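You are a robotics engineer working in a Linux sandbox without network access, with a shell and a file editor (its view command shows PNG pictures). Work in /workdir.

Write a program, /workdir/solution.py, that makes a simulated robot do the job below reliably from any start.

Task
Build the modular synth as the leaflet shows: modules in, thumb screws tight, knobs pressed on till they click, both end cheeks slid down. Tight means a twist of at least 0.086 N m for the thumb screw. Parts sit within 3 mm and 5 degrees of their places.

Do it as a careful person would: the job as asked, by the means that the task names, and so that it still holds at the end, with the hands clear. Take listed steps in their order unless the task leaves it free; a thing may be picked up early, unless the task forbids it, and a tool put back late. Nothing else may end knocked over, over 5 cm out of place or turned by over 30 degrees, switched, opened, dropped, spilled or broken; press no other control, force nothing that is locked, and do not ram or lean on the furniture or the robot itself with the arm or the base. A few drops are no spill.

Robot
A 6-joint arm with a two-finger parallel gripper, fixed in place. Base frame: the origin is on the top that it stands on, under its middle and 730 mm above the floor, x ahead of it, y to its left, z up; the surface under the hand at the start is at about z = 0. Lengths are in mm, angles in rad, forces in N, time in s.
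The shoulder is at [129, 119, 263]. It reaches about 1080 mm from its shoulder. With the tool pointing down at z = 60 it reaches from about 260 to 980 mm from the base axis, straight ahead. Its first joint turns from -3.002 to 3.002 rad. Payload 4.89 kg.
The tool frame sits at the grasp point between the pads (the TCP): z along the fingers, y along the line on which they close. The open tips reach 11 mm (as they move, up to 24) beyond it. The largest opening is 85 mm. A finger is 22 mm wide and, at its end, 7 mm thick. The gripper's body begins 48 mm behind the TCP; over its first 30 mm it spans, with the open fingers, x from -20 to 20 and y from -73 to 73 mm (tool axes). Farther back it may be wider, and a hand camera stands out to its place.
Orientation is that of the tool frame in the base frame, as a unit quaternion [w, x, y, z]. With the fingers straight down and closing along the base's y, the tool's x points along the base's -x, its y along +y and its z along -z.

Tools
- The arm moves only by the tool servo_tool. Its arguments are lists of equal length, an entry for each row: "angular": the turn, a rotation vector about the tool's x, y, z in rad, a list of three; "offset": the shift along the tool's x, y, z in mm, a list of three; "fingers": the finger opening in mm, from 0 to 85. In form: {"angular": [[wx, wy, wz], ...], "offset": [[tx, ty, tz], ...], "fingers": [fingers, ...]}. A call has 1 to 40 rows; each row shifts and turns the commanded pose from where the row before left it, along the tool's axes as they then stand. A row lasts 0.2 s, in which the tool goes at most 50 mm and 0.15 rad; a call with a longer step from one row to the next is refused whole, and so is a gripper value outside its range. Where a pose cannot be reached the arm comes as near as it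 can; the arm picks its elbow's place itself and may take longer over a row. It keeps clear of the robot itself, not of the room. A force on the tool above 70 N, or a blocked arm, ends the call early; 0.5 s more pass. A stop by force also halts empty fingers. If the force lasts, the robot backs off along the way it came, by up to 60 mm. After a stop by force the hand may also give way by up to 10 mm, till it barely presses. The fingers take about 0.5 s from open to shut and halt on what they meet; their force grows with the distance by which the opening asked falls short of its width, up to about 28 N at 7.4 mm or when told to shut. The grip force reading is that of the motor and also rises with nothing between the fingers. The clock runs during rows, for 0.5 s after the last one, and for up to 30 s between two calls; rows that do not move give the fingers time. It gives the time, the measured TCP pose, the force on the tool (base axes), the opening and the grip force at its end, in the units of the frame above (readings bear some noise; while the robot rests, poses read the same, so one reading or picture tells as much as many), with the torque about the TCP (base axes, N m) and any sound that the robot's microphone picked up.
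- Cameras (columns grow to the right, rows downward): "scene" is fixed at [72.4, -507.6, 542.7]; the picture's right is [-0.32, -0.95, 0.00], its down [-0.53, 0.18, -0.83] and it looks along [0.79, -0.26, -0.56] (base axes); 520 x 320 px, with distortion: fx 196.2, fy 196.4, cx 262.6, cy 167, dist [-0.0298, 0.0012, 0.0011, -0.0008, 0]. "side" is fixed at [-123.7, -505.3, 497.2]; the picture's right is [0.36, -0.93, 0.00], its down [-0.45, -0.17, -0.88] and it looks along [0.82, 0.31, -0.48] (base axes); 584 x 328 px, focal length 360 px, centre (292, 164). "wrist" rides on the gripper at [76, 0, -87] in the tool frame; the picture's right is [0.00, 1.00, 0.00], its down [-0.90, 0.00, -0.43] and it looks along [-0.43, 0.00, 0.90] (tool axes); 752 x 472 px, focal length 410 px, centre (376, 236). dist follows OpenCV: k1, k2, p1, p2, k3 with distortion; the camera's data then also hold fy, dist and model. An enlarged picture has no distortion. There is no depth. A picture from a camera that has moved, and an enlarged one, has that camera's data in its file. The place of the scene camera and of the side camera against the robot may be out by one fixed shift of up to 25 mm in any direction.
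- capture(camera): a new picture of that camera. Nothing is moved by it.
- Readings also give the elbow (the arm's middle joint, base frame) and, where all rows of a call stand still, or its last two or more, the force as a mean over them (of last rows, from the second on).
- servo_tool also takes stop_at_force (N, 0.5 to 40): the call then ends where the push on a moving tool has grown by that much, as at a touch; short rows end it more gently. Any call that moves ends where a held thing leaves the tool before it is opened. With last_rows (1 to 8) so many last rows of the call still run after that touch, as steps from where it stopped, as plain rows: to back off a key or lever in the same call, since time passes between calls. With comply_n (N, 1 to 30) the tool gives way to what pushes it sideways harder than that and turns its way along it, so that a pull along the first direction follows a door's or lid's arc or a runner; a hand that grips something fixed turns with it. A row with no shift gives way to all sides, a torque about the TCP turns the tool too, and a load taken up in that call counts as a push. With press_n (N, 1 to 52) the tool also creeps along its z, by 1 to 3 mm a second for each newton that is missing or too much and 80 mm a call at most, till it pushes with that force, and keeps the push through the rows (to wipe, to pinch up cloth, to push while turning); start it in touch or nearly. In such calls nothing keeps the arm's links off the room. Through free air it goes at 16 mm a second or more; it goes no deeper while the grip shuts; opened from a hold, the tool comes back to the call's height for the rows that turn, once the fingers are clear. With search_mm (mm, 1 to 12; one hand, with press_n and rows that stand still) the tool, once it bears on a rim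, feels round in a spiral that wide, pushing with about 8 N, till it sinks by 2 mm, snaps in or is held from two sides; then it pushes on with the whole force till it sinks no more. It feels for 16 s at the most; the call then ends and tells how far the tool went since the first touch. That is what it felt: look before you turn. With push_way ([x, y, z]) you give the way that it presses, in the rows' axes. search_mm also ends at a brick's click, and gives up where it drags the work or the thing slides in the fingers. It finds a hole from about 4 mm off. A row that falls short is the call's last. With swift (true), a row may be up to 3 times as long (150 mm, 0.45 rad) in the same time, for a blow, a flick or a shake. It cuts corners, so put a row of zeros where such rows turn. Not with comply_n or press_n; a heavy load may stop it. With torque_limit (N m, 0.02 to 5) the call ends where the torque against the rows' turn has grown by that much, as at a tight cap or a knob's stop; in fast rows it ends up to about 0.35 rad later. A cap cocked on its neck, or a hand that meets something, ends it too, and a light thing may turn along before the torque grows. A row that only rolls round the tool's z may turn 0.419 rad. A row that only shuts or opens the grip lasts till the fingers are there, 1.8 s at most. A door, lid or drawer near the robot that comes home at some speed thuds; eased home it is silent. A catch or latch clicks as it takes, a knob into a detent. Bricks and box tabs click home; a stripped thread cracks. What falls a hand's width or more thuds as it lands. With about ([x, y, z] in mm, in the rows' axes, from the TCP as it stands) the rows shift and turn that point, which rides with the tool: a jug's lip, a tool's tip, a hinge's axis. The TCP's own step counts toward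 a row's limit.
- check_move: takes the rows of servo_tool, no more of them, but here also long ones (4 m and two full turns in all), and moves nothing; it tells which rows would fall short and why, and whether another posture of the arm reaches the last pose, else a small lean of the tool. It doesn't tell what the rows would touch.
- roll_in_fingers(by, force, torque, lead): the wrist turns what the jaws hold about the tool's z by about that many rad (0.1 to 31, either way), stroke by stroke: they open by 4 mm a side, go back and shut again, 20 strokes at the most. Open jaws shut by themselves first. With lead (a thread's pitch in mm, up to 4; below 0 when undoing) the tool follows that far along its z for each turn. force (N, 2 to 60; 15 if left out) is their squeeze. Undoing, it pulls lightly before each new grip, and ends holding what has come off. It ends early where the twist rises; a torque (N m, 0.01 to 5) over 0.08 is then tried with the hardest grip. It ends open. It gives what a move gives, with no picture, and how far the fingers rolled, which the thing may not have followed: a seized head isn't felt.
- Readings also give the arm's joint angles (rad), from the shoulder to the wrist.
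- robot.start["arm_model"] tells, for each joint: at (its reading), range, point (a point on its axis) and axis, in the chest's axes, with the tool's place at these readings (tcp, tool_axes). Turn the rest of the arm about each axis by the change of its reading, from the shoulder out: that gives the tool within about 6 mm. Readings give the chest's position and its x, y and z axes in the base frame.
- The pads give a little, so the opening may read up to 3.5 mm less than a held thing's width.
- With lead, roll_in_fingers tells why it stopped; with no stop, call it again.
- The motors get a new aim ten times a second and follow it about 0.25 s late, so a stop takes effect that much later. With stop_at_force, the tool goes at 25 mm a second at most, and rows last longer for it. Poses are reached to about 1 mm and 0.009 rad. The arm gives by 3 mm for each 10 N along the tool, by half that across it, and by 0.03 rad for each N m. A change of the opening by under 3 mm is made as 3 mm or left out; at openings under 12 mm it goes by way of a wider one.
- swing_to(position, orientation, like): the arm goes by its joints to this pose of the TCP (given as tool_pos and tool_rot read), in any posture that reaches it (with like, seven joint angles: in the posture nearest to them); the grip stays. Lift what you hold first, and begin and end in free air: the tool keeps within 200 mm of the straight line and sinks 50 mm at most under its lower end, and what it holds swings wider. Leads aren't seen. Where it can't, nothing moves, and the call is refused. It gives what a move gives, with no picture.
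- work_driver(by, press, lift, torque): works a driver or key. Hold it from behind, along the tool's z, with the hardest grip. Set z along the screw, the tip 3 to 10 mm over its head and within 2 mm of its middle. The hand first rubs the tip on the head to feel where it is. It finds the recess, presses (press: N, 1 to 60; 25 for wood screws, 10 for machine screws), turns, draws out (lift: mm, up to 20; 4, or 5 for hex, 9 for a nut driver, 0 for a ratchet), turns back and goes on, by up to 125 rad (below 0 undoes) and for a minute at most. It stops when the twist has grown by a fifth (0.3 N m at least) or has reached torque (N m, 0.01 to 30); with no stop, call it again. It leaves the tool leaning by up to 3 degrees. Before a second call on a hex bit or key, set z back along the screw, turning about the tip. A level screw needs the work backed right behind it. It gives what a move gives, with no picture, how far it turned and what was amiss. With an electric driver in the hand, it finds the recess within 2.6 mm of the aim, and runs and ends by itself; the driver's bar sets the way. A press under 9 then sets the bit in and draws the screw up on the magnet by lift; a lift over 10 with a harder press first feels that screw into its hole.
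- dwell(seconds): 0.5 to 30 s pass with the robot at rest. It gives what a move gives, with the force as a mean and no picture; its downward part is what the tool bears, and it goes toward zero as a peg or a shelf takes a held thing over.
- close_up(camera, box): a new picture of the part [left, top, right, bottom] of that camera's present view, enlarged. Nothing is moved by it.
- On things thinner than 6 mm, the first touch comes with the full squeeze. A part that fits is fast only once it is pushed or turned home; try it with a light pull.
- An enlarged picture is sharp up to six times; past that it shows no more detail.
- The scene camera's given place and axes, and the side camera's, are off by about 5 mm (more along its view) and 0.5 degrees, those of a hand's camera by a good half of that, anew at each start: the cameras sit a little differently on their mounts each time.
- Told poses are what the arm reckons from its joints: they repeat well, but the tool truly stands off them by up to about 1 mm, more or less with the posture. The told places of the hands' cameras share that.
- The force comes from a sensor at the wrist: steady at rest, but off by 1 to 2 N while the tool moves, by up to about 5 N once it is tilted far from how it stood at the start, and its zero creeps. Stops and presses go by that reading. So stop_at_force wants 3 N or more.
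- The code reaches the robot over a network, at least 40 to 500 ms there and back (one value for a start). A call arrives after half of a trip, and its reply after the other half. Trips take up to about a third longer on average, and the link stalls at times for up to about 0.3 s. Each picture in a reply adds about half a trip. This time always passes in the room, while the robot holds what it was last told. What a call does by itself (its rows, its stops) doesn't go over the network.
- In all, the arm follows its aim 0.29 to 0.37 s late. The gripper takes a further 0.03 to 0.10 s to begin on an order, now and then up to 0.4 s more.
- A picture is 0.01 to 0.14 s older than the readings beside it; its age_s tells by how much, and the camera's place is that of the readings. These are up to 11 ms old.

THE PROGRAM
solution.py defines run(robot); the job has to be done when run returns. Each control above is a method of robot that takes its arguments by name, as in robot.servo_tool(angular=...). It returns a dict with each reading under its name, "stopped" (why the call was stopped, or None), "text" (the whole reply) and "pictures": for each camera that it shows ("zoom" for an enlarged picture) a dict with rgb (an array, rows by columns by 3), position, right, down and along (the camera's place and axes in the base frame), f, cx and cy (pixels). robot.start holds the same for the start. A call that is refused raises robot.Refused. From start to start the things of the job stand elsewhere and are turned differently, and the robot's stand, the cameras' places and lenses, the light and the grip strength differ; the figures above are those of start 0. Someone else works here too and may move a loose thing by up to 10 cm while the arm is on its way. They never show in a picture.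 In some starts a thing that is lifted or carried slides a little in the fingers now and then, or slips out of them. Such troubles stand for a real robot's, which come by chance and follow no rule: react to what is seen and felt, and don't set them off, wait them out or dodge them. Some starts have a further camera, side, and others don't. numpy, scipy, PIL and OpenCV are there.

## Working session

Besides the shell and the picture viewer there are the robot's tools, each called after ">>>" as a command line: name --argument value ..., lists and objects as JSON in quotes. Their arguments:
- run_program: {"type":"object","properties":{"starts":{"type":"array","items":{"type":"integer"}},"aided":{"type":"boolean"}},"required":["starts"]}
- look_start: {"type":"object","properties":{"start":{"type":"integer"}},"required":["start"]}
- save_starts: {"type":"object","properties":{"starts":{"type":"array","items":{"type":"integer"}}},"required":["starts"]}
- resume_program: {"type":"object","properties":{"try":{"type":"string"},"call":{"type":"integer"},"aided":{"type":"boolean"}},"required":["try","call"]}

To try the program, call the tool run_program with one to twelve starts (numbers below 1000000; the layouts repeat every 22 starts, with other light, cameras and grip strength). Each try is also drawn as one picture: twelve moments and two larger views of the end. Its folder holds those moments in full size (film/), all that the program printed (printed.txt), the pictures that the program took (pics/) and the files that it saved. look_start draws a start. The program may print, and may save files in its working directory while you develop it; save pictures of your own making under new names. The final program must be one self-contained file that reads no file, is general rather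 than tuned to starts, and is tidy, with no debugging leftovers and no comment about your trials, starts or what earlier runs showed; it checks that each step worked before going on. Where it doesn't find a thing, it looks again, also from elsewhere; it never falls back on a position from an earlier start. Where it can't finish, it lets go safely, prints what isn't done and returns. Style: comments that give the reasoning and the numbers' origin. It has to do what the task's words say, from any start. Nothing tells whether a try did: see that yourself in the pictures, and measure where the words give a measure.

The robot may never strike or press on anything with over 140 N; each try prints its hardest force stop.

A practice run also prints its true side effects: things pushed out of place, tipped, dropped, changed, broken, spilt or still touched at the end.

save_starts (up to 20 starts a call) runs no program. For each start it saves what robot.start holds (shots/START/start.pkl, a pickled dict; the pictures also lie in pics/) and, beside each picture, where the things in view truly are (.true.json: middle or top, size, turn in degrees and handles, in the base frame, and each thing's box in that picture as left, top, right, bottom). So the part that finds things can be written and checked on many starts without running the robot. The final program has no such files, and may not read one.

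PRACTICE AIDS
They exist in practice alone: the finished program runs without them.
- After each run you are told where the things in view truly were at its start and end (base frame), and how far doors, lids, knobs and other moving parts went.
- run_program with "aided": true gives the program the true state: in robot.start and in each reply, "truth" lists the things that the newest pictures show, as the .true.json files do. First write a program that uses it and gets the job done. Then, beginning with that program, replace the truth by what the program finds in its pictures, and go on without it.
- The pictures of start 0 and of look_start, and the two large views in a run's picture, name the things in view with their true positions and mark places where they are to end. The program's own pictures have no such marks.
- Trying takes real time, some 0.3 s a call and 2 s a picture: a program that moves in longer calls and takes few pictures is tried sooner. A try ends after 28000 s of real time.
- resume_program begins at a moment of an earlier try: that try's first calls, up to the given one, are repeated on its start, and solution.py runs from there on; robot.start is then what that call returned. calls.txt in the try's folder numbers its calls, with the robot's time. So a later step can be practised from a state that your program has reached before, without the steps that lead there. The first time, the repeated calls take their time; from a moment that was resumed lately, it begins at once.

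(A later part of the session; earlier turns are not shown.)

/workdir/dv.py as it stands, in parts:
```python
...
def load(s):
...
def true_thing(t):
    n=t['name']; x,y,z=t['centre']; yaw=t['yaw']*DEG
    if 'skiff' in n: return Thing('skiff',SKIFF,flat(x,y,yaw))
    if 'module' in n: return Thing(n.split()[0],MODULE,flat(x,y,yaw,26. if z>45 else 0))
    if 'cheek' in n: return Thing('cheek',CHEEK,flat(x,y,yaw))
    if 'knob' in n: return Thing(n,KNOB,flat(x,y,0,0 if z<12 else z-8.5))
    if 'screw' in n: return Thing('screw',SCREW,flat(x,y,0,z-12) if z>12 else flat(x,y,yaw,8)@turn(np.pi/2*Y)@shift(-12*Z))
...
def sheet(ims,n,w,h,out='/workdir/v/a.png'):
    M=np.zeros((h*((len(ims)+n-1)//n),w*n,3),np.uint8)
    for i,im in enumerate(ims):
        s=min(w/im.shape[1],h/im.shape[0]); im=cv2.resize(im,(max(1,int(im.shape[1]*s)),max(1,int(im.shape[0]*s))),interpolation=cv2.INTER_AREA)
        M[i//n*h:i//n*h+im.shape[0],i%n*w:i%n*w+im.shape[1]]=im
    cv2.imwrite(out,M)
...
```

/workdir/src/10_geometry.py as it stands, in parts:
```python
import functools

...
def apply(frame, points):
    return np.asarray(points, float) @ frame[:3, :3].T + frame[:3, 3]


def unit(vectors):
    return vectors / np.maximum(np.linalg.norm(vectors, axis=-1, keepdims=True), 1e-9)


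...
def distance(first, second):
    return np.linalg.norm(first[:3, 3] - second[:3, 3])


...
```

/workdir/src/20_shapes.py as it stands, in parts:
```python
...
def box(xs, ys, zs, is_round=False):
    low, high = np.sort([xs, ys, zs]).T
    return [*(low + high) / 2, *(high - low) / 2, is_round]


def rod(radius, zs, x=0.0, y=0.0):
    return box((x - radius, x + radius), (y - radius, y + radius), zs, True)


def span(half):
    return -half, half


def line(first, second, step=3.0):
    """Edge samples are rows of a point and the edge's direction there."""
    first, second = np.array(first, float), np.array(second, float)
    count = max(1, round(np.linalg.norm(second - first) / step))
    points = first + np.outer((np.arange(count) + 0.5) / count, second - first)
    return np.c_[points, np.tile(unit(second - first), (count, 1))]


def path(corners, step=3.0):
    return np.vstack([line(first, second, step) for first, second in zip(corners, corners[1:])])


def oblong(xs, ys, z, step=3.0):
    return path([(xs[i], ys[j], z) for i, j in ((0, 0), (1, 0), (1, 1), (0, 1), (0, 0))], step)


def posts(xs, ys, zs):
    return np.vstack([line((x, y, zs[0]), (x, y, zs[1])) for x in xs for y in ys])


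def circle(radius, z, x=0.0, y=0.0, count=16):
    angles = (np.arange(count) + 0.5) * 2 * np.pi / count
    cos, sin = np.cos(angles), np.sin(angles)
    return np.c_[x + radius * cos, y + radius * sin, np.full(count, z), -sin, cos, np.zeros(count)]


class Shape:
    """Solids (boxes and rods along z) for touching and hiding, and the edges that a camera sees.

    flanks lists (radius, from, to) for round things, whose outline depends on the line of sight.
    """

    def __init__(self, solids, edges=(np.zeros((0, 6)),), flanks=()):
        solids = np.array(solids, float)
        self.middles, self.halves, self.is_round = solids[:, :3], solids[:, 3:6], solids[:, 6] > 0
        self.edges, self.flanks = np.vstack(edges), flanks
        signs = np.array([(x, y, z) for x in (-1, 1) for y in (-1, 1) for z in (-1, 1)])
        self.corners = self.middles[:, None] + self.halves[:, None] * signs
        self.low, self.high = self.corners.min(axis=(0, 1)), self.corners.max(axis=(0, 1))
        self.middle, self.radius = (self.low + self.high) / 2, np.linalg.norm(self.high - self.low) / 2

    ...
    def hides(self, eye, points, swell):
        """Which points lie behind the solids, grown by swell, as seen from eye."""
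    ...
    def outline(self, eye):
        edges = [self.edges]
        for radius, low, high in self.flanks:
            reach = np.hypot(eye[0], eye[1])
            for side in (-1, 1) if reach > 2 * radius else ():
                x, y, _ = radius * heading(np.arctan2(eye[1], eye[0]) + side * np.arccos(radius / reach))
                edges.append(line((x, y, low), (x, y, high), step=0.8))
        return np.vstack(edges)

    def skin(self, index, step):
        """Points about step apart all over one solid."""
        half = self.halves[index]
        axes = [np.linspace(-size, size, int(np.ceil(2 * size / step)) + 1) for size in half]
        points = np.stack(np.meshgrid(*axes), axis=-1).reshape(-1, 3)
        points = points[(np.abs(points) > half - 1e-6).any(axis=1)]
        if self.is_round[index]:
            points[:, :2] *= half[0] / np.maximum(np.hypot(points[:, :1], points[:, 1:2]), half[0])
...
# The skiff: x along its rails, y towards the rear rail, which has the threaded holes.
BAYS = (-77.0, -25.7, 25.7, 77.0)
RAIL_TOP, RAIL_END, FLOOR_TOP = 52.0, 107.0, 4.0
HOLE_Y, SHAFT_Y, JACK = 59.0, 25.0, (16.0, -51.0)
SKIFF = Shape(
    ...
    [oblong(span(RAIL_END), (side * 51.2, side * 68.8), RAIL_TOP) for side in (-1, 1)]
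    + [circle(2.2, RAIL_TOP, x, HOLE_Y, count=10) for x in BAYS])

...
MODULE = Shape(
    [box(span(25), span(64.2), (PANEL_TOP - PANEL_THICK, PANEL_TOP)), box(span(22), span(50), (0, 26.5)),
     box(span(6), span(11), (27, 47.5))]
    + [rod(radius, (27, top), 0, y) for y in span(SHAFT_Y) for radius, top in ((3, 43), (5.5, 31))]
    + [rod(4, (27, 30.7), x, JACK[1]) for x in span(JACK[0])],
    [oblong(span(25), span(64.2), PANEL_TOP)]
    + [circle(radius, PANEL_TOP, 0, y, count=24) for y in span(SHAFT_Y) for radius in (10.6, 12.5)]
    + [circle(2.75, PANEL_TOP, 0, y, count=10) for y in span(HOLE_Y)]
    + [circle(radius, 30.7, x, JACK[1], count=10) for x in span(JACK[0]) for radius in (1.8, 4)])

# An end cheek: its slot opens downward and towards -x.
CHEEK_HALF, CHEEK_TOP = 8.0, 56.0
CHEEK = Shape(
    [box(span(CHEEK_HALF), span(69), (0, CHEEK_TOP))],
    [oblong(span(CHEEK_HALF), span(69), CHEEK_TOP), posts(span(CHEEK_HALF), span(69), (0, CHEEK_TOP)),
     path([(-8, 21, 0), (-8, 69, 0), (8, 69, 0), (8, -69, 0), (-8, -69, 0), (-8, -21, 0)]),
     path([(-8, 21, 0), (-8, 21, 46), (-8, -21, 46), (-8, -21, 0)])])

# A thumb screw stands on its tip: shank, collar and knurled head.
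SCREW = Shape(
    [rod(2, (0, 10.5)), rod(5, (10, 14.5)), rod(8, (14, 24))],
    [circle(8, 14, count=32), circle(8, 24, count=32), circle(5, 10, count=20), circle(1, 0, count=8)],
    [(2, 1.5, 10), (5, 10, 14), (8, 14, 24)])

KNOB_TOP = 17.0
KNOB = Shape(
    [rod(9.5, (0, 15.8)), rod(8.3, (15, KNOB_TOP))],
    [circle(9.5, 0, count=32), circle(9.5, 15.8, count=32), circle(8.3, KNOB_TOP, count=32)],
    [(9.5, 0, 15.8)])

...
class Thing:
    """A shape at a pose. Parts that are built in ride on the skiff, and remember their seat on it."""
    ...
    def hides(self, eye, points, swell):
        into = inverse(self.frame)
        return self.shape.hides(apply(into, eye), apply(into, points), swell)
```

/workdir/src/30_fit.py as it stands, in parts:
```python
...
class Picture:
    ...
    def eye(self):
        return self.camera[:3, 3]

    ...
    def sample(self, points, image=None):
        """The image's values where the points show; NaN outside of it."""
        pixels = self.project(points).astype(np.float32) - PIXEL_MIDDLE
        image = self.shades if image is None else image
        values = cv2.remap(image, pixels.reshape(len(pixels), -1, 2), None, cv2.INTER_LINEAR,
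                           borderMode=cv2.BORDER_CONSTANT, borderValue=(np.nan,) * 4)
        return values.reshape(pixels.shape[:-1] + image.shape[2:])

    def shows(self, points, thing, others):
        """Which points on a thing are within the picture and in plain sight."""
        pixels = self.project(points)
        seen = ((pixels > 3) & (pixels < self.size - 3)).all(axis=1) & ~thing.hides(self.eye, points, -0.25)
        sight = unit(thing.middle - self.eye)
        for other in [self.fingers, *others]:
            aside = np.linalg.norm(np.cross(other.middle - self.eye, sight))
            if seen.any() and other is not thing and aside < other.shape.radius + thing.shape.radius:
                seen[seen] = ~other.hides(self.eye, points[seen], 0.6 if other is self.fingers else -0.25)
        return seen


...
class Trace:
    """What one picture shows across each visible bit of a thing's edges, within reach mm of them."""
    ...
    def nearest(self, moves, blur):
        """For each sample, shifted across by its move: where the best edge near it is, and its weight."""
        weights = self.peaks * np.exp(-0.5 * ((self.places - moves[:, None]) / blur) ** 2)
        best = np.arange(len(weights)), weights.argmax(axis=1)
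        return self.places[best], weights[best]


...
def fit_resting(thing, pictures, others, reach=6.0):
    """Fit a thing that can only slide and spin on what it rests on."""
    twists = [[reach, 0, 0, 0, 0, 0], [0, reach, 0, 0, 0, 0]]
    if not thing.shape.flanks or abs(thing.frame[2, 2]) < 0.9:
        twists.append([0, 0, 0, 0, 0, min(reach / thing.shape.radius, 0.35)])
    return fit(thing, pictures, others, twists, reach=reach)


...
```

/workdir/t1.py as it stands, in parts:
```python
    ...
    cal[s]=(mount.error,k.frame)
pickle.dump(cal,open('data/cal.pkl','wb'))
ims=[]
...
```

View /workdir/v/a.png

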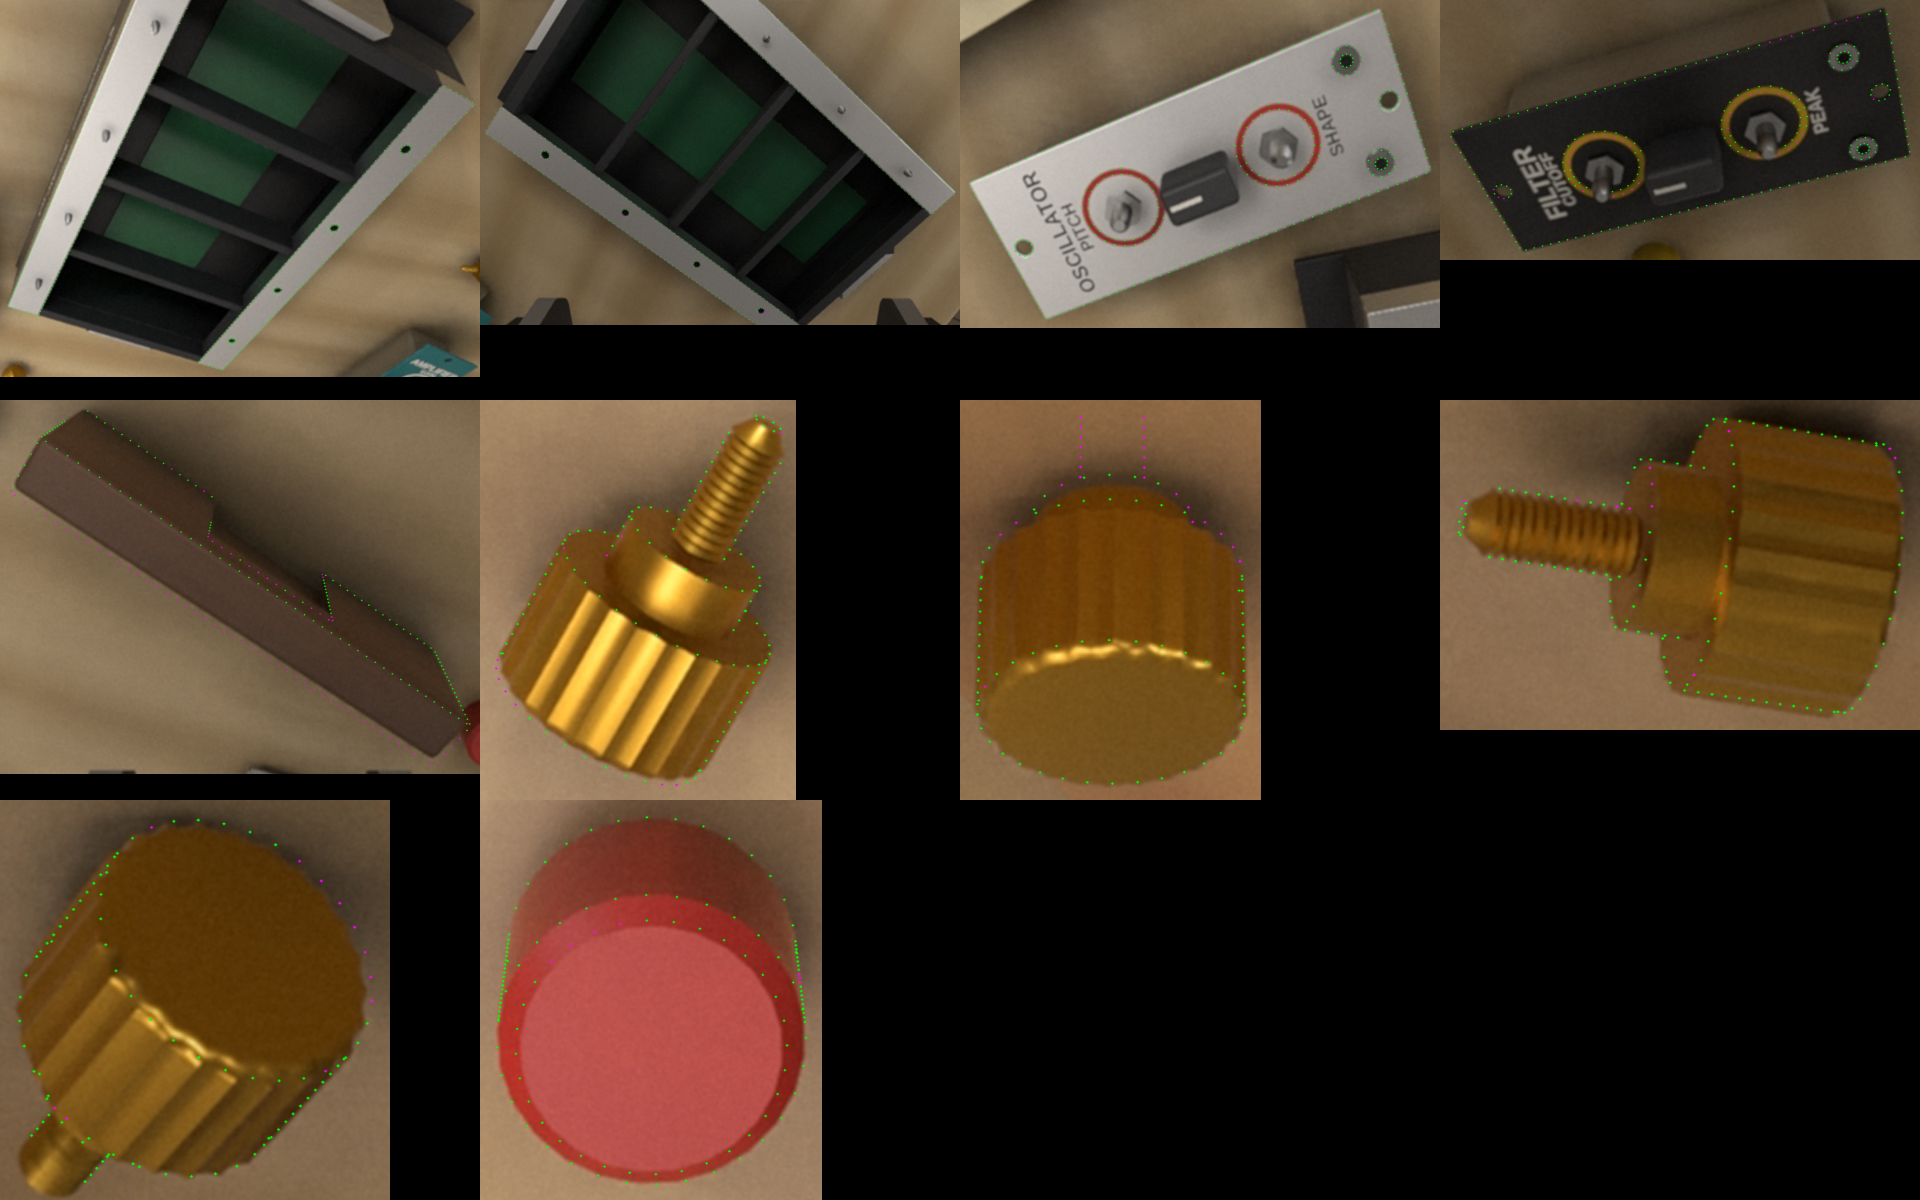

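```bash
cd /workdir && cat > t2.py <<'E'
from dv import *
cal=pickle.load(open('data/cal.pkl','rb'))
kind=sys.argv[1]
def cheek(p):
    h,L,top,c,m,sh,ht=p
    return Shape([box(span(h-c),span(L-c),(0,top)),box(span(h),span(L-c),(0,top-c))],[oblong(span(ht),span(L-c),top),posts(span(h),span(L-c),(0,top-c)),
      path([(-h,m,0),(-h,L,0),(h,L,0),(h,-L,0),(-h,-L,0),(-h,-m,0)]),path([(-h,m,0),(-h,m,sh),(-h,-m,sh),(-h,-m,0)])])
def knob(p):
    r0,r1,z1,r2,top=p
    return Shape([rod(min(r0,r1),(0,z1)),rod(r2,(15,top))],[circle(r0,0,count=32),circle(r1,z1,count=32),circle(r2,top,count=32)],[((r0+r1)/2,0,z1)])
def screw(p):
    rs,rc,rh,z1,z2,z3,rt,rh3,zt=p
    return Shape([rod(rs,(0,z1+.5)),rod(rc,(z1,z2+.5)),rod(rh3,(z2,z3))],[circle(rh,z2,count=32),circle(rh3,z3,count=32),circle(rc,z1,count=20),circle(rt,zt,count=8)],[(rs,1.5,z1),(rc,z1,z2),(rh,z2,z3)])
def module(p):
    a,b,r1,r2,rh,hy,sy,jx,jy,jz,j1,j2=p
    return Shape([[*m,*h,r] for m,h,r in zip(MODULE.middles,MODULE.halves,MODULE.is_round)],[oblong(span(a),span(b),28)]+[circle(r,28,0,y,count=24) for y in span(sy) for r in (r1,r2)]+[circle(rh,28,0,y,count=10) for y in span(hy)]+[circle(r,jz,x,jy,count=10) for x in span(jx) for r in (j1,j2)])
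def skiff(p):
    e,a,b,r,hy,pitch=p
    return Shape([[*m,*h,r_] for m,h,r_ in zip(SKIFF.middles,SKIFF.halves,SKIFF.is_round)],[oblong(span(e),(s*a,s*b),52) for s in (-1,1)]+[circle(r,52,x*pitch,hy,count=10) for x in (-1.5,-.5,.5,1.5)])
f,p={'cheek':(cheek,[8,69,56,.5,21,46,7.5]),'knob':(knob,[9.5,9.5,15.8,8.3,17]),'screw':(screw,[2,5,7.9,10,14,24,1,7.7,0]),'module':(module,[25,64.2,10.6,12.5,2.75,59,25,16,-51,30.7,1.8,4]),'skiff':(skiff,[107,51.2,68.8,2.2,59,51.33])}[kind]
p=np.array(p,float); items=[]
for s in range(3,13):
    mount,log,seen=load(s); mount.error=cal[s][0]; T=[true_thing(t) for t in seen]
    if kind=='skiff': L=[l for l in log if l['name'] in('c0','c1','c3')]
    else: L=[l for l in log if kind in l['name'] and np.linalg.norm(l['tool'][:2,3]-l['thing']['centre'][:2])<110][:3]
    for l in L:
        th=true_thing(l['thing']) if 'thing' in l else Thing('skiff',SKIFF,cal[s][1])
        items.append([th,l['P'],[t for t in T if 3<distance(t.frame,th.frame)<110 and kind=='cheek']])
def sc(p):
    sh=f(p); tot=0
    for th,P,O in items:
        tr=Trace(Thing('',sh,th.frame),P,O,1.)
        if len(tr.points): tot+=tr.nearest(np.zeros(len(tr.points)),1.5*tr.noise)[1].mean()
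    return tot/len(items)
for it,st in enumerate((.5,.3,.15,.1)):
    for I in items: I[0]=fit_resting(Thing('',f(p),I[0].frame),[I[1]],I[2],3)
    for k in range(len(p)):
        ds=np.array([-3,-2,-1,0,1,2,3])*st*(3 if kind=='cheek' and k==5 else 1); v=[sc(p+d*np.eye(len(p))[k]) for d in ds]; p[k]+=ds[np.argmax(v)]
    print(kind,p,round(sc(p),3),flush=True)
E
(python t2.py cheek; python t2.py knob; python t2.py skiff) > v/l1.txt & (python t2.py screw; python t2.py module) > v/l2.txt; wait; cat v/l1.txt v/l2.txt
python - <<'E'
from dv import *
ims=[]
for s in (3,4,6,7,8,10):
    mount,log,seen=load(s)
    ims+=[cv2.convertScaleAbs(l['pic']['rgb'][40:400,100:650,::-1],alpha=1.7) for l in log if 'cheek' in l['name']][:1]
sheet(ims,3,550,360)
E
```

```text
cheek [ 8.  68.5 55.5  0.  21.  41.5  7.5] 0.646
cheek [ 8.  68.2 55.2 -0.3 21.6 38.8  6.9] 0.754
cheek [ 8.   68.2  55.2  -0.3  21.3  37.45  6.45] 0.797
cheek [ 8.   68.1  55.2  -0.3  21.5  36.55  6.35] 0.791
knob [ 9.5  9.5 15.3  7.8 17.5] 0.714
knob [ 9.5  9.5 15.3  7.8 17.2] 0.746
knob [ 9.5   9.35 15.3   7.95 16.9 ] 0.794
knob [ 9.5   9.45 15.2   7.95 16.9 ] 0.804
skiff [107.    51.2   68.8    1.7   59.    51.33] 0.883
skiff [106.7   51.2   68.8    1.7   58.7   51.33] 0.888
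skiff [106.7   51.2   68.8    1.7   58.85  51.18] 0.89
skiff [106.7   51.2   68.9    1.8   58.85  51.28] 0.894
screw [ 2.   5.   7.9 10.  14.  24.   1.   7.7  0. ] 0.691
screw [ 1.7  5.   7.9 10.  14.  23.7  0.7  7.7  0. ] 0.715
screw [ 1.7   4.85  7.9  10.   14.   23.7   0.85  7.7   0.  ] 0.756
screw [ 1.7   4.85  7.9  10.   14.   23.7   0.85  7.7   0.  ] 0.757
module [ 25.    64.2   10.6   12.5    2.25  59.    25.    16.   -51.    30.7    1.8    4.  ] 0.793
module [ 25.    64.2   10.6   12.5    2.55  59.    25.    16.   -51.    30.4    0.9    3.1 ] 0.799
module [ 25.15  64.05  10.45  12.5    2.4   58.85  25.    15.55 -51.45  29.95   0.45   2.65] 0.82
module [ 25.15  64.15  10.55  12.5    2.4   58.85  25.    15.25 -51.75  29.65   0.15   2.35] 0.824
```

View /workdir/v/a.png

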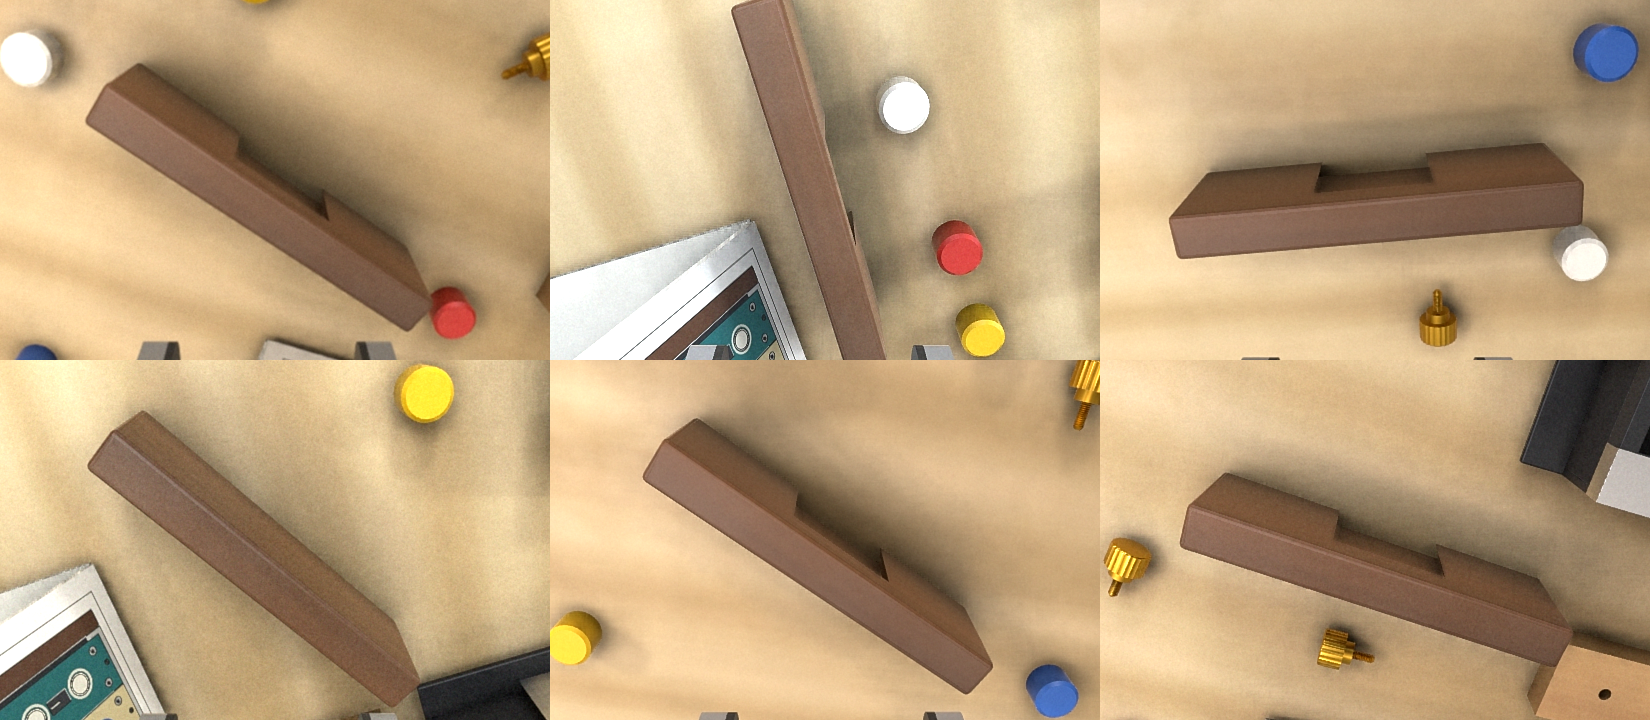

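```bash
cd /workdir && python - <<'E'
s=open('src/20_shapes.py').read()
s=s.replace('''    flanks lists (radius, from, to) for round things, whose outline depends on the line of sight.
    """

    def __init__(self, solids, edges=(np.zeros((0, 6)),), flanks=()):''','''    Some outlines depend on the line of sight: flanks lists (radius, from, to) for round things, and
    rounding is the radius of the edges of a block that shows no sharp edge but its silhouette.
    """

    def __init__(self, solids, edges=(np.zeros((0, 6)),), flanks=(), rounding=0.0):''')
s=s.replace("self.edges, self.flanks = np.vstack(edges), flanks","self.edges, self.flanks, self.rounding = np.vstack(edges), flanks, rounding")
s=s.replace('''step=0.8))
        return np.vstack(edges)''','''step=0.8))
        for along, first, second in (np.roll(np.eye(3), roll, axis=0) for roll in range(3) if self.rounding):
            core = self.halves[0] - self.rounding
            for one, other in itertools.product((first, -first), (second, -second)):
                middle = self.middles[0] + (one + other) * core
                if (one @ (eye - middle)) * (other @ (eye - middle)) < 0:
                    out = unit(np.cross(along, eye - middle))
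                    middle = middle + self.rounding * out * np.sign(out @ (one + other))
                    edges.append(line(middle - along * core, middle + along * core, step=2))
        return np.vstack(edges)''')
s=s.replace("signs = np.array([(x, y, z) for x in (-1, 1) for y in (-1, 1) for z in (-1, 1)])","signs = np.array(list(itertools.product((-1, 1), repeat=3)))")
i=s.index("# An end cheek"); j=s.index("# A thumb screw")
s=s[:i]+'''# An end cheek: its slot opens downward and towards -x.
CHEEK_HALF, CHEEK_TOP, SLOT_HALF = 8.0, 56.0, 21.3
CHEEK = Shape(
    [box(span(CHEEK_HALF), span(69), (0, CHEEK_TOP))],
    [line((-CHEEK_HALF, y, 0), (-CHEEK_HALF, y, 44), step=2) for y in span(SLOT_HALF)], rounding=1.5)

'''+s[j:]
s=s.replace("BAYS = (-77.0, -25.7, 25.7, 77.0)","BAYS = (-76.95, -25.65, 25.65, 76.95)").replace("52.0, 107.0, 4.0","52.0, 106.7, 4.0").replace("HOLE_Y, SHAFT_Y, JACK = 59.0,","HOLE_Y, SHAFT_Y, JACK = 58.9,").replace("circle(2.2, RAIL_TOP","circle(1.9, RAIL_TOP")
s=s.replace("box(span(25), span(64.2), (PANEL","box(span(25.15), span(64.2), (PANEL").replace("oblong(span(25), span(64.2)","oblong(span(25.15), span(64.2)").replace("circle(2.75, PANEL","circle(2.5, PANEL").replace("for radius in (1.8, 4)","for radius in (1.6, 3.9)")
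s=s.replace('''    [rod(2, (0, 10.5)), rod(5, (10, 14.5)), rod(8, (14, 24))],
    [circle(8, 14, count=32), circle(8, 24, count=32), circle(5, 10, count=20), circle(1, 0, count=8)],
    [(2, 1.5, 10), (5, 10, 14), (8, 14, 24)])''','''    [rod(1.8, (0, 10.5)), rod(4.9, (10, 14.5)), rod(7.9, (14, 23.8))],
    [circle(7.9, 14, count=32), circle(7.7, 23.8, count=32), circle(4.9, 10, count=20), circle(0.85, 0, count=8)],
    [(1.8, 1.5, 10), (4.9, 10, 14), (7.9, 14, 23.5)])''')
s=s.replace('''[rod(9.5, (0, 15.8)), rod(8.3, (15, KNOB_TOP))],
    [circle(9.5, 0, count=32), circle(9.5, 15.8, count=32), circle(8.3, KNOB_TOP, count=32)],
    [(9.5, 0, 15.8)])''','''[rod(9.5, (0, 15.4)), rod(8, (15, KNOB_TOP))],
    [circle(9.5, 0, count=32), circle(9.5, 15.4, count=32), circle(8, KNOB_TOP, count=32)],
    [(9.5, 0, 15.4)])''')
open('src/20_shapes.py','w').write(s)
s=open('src/30_fit.py').read()
s=s.replace("& ~thing.hides(self.eye, points, -0.25)","\n        seen &= ~thing.hides(self.eye, points, -0.25 - 0.3 * thing.shape.rounding)").replace(".all(axis=1) \n",".all(axis=1)\n")
open('src/30_fit.py','w').write(s)
s=open('t2.py').read()
i=s.index("def cheek"); j=s.index("def knob")
s=s[:i]+'''def cheek(p):
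    h,L,top,r,m,z0=p
    return Shape([box(span(h),span(L),(z0,top))],[line((-h,y,0),(-h,y,44),step=2) for y in span(m)],rounding=max(r,.01))
'''+s[j:]
s=s.replace("[8,69,56,.5,21,46,7.5]","[8,69,56,1.5,21.3,0]").replace("(3 if kind=='cheek' and k==5 else 1)","1")
open('t2.py','w').write(s)
E
sed -i 's/^import functools$/import functools\nimport itertools/' src/10_geometry.py; python t1.py > /dev/null; python t2.py cheek
cat > t3.py <<'E'
from dv import *
import collections
cal=pickle.load(open('data/cal.pkl','rb')); R=collections.defaultdict(list); TB=[]
for s in range(13):
    mount,log,seen=load(s); mount.error=cal[s][0]; T=[true_thing(t) for t in seen]
    for l in log[:8]:
        P=l['P']; g=np.stack(np.meshgrid(np.arange(300,950,10.),np.arange(-400,50,10.),[0.]),-1).reshape(-1,3)
        v=P.sample(g)[~P.fingers.hides(P.eye,g,2)]; v=v[~np.isnan(v[:,0])]; tb=np.median(v,0); TB.append([s,*tb])
        tint=lambda v: np.c_[v[:,0]-v[:,1],v[:,2]-v[:,1],v.mean(1)]
        R['table'].append(tint(v[::40]-tb))
        for t in T:
            if t.shape is MODULE: pts=[(x,y,28) for x in(-19,19) for y in (-38,-12,0,12)]
            elif t.shape is KNOB: pts=[(0,0,17),(3,0,17),(-3,0,17),(0,3,17)]
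            elif t.shape is SCREW: pts=[(0,0,19),(0,0,17),(0,0,21)]
            elif t.shape is CHEEK: pts=[(0,y,z) for y in(-50,-30,0,30,50) for z in (28,56)]
            else: pts=[(x,y,52) for x in (-95,-50,0,50,95) for y in (-60,60)]
            p=apply(t.frame,pts); ok=~P.fingers.hides(P.eye,p,3)
            for o in T:
                if o is not t: ok&=~o.hides(P.eye,p,2)
            v=P.sample(p)[ok]; v=v[~np.isnan(v[:,0])]
            if len(v)>2: R[t.name].append(tint(np.median(v,0)[None]-tb))
for k,v in R.items():
    v=np.vstack(v); print(k.ljust(12),len(v),*[np.percentile(v[:,i],[2,20,50,80,98]) for i in range(3)])
TB=np.array(TB); print(np.percentile(np.c_[TB[:,1]-TB[:,2],TB[:,3]-TB[:,2],np.exp(TB[:,2])],[0,50,100],axis=0)); print([np.ptp(np.c_[TB[TB[:,0]==s,1]-TB[TB[:,0]==s,2],TB[TB[:,0]==s,3]-TB[TB[:,0]==s,2],TB[TB[:,0]==s,2]],axis=0) for s in range(4)])
E
python t3.py
```

```text
cheek [ 8.  69.  55.5  1.5 21.3  1. ] 0.69
cheek [ 8.  68.7 55.5  1.5 21.   1. ] 0.709
cheek [ 8.   68.7  55.35  1.5  20.85  0.85] 0.732
cheek [ 7.9  68.7  55.55  1.5  20.85  0.55] 0.749
table        4209 [-0.72 -0.09 -0.01  0.01  0.09] [-0.1  -0.02  0.01  0.07  0.27] [-1.61 -0.38 -0.    0.15  0.38]
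skiff        71 [-0.13 -0.12 -0.12 -0.11 -0.1 ] [0.19 0.22 0.23 0.24 0.25] [-0.    0.05  0.16  0.35  0.55]
oscillator   54 [-0.16 -0.13 -0.13 -0.12 -0.11] [0.21 0.23 0.24 0.26 0.27] [-0.06  0.2   0.37  0.54  0.79]
envelope     47 [-0.09 -0.07 -0.07 -0.06 -0.05] [0.03 0.05 0.07 0.08 0.12] [0.18 0.26 0.34 0.4  0.48]
cheek        103 [0.06 0.12 0.15 0.17 0.2 ] [-0.08 -0.05 -0.    0.04  0.14] [-0.89 -0.74 -0.61 -0.44 -0.18]
screw        216 [0.01 0.1  0.13 0.15 0.25] [-1.09 -0.9  -0.79 -0.7  -0.61] [-0.9  -0.54 -0.32 -0.07  0.19]
yellow knob  94 [0.04 0.06 0.07 0.08 0.09] [-1.09 -0.98 -0.93 -0.78 -0.57] [-0.31 -0.22 -0.12  0.02  0.16]
blue knob    72 [-0.6  -0.57 -0.54 -0.49 -0.39] [0.66 0.71 0.74 0.76 0.78] [-0.51 -0.37 -0.29 -0.12  0.05]
amplifier    64 [-0.85 -0.8  -0.77 -0.73 -0.6 ] [0.21 0.25 0.26 0.27 0.27] [-0.66 -0.59 -0.52 -0.42 -0.32]
red knob     98 [0.58 0.76 0.85 0.88 0.92] [0.11 0.14 0.16 0.18 0.23] [-0.61 -0.53 -0.44 -0.25  0.02]
filter       45 [-0.13 -0.12 -0.11 -0.1  -0.07] [0.18 0.21 0.23 0.24 0.26] [-1.09 -1.06 -1.01 -0.93 -0.72]
white knob   23 [-0.13 -0.11 -0.11 -0.11 -0.1 ] [0.17 0.19 0.2  0.21 0.22] [0.33 0.37 0.42 0.47 0.53]
[[  0.08  -0.3   79.32]
 [  0.15  -0.25 101.92]
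 [  0.22  -0.16 128.59]]
[array([0.02, 0.03, 0.23]), array([0.01, 0.02, 0.23]), array([0.02, 0.03, 0.28]), array([0.02, 0.03, 0.23])]
```

```bash
cd /workdir && sed -i 's/\[box(span(CHEEK_HALF), span(69), (0, CHEEK_TOP))\]/[box(span(CHEEK_HALF), span(68.8), (0.4, CHEEK_TOP - 0.4))]/; s/8.0, 56.0, 21.3/8.0, 56.0, 21.0/' src/20_shapes.py && cat > t3.py <<'E'
from dv import *
cal=pickle.load(open('data/cal.pkl','rb')); ims=[]
for s in (3,9):
    mount,log,seen=load(s); mount.error=cal[s][0]
    g=np.stack(np.meshgrid(np.arange(100,1200,2.),np.arange(200,-800,-2.),[18.]),-1)[:,:,0]
    V=[]
    for l in log[:8]:
        P=l['P']; v=P.sample(g); v[P.fingers.hides(P.eye,g.reshape(-1,3),2).reshape(g.shape[:2])]=np.nan
        tb=np.nanmedian(v[75:300,100:425].reshape(-1,3),0); v=v-tb
        V.append(np.stack([v[...,0]-v[...,1],v[...,2]-v[...,1],v.mean(2)],-1))
    M=np.nan_to_num(np.nanmedian(V,0))
    for k,sc in ((0,900),(1,600),(2,150)): ims.append(cv2.cvtColor(np.clip(128+sc*M[...,k],0,255).astype(np.uint8),cv2.COLOR_GRAY2BGR))
    y=-368 if s==9 else -400
    print(M[(200-y)//2-3:(200-y)//2+3,240:260].mean((0,1)))
sheet(ims,3,550,500)
E
python t3.py 2>/dev/null
```

```text
[ 0.04 -0.04 -0.1 ]
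[ 0.07 -0.09  0.04]
```

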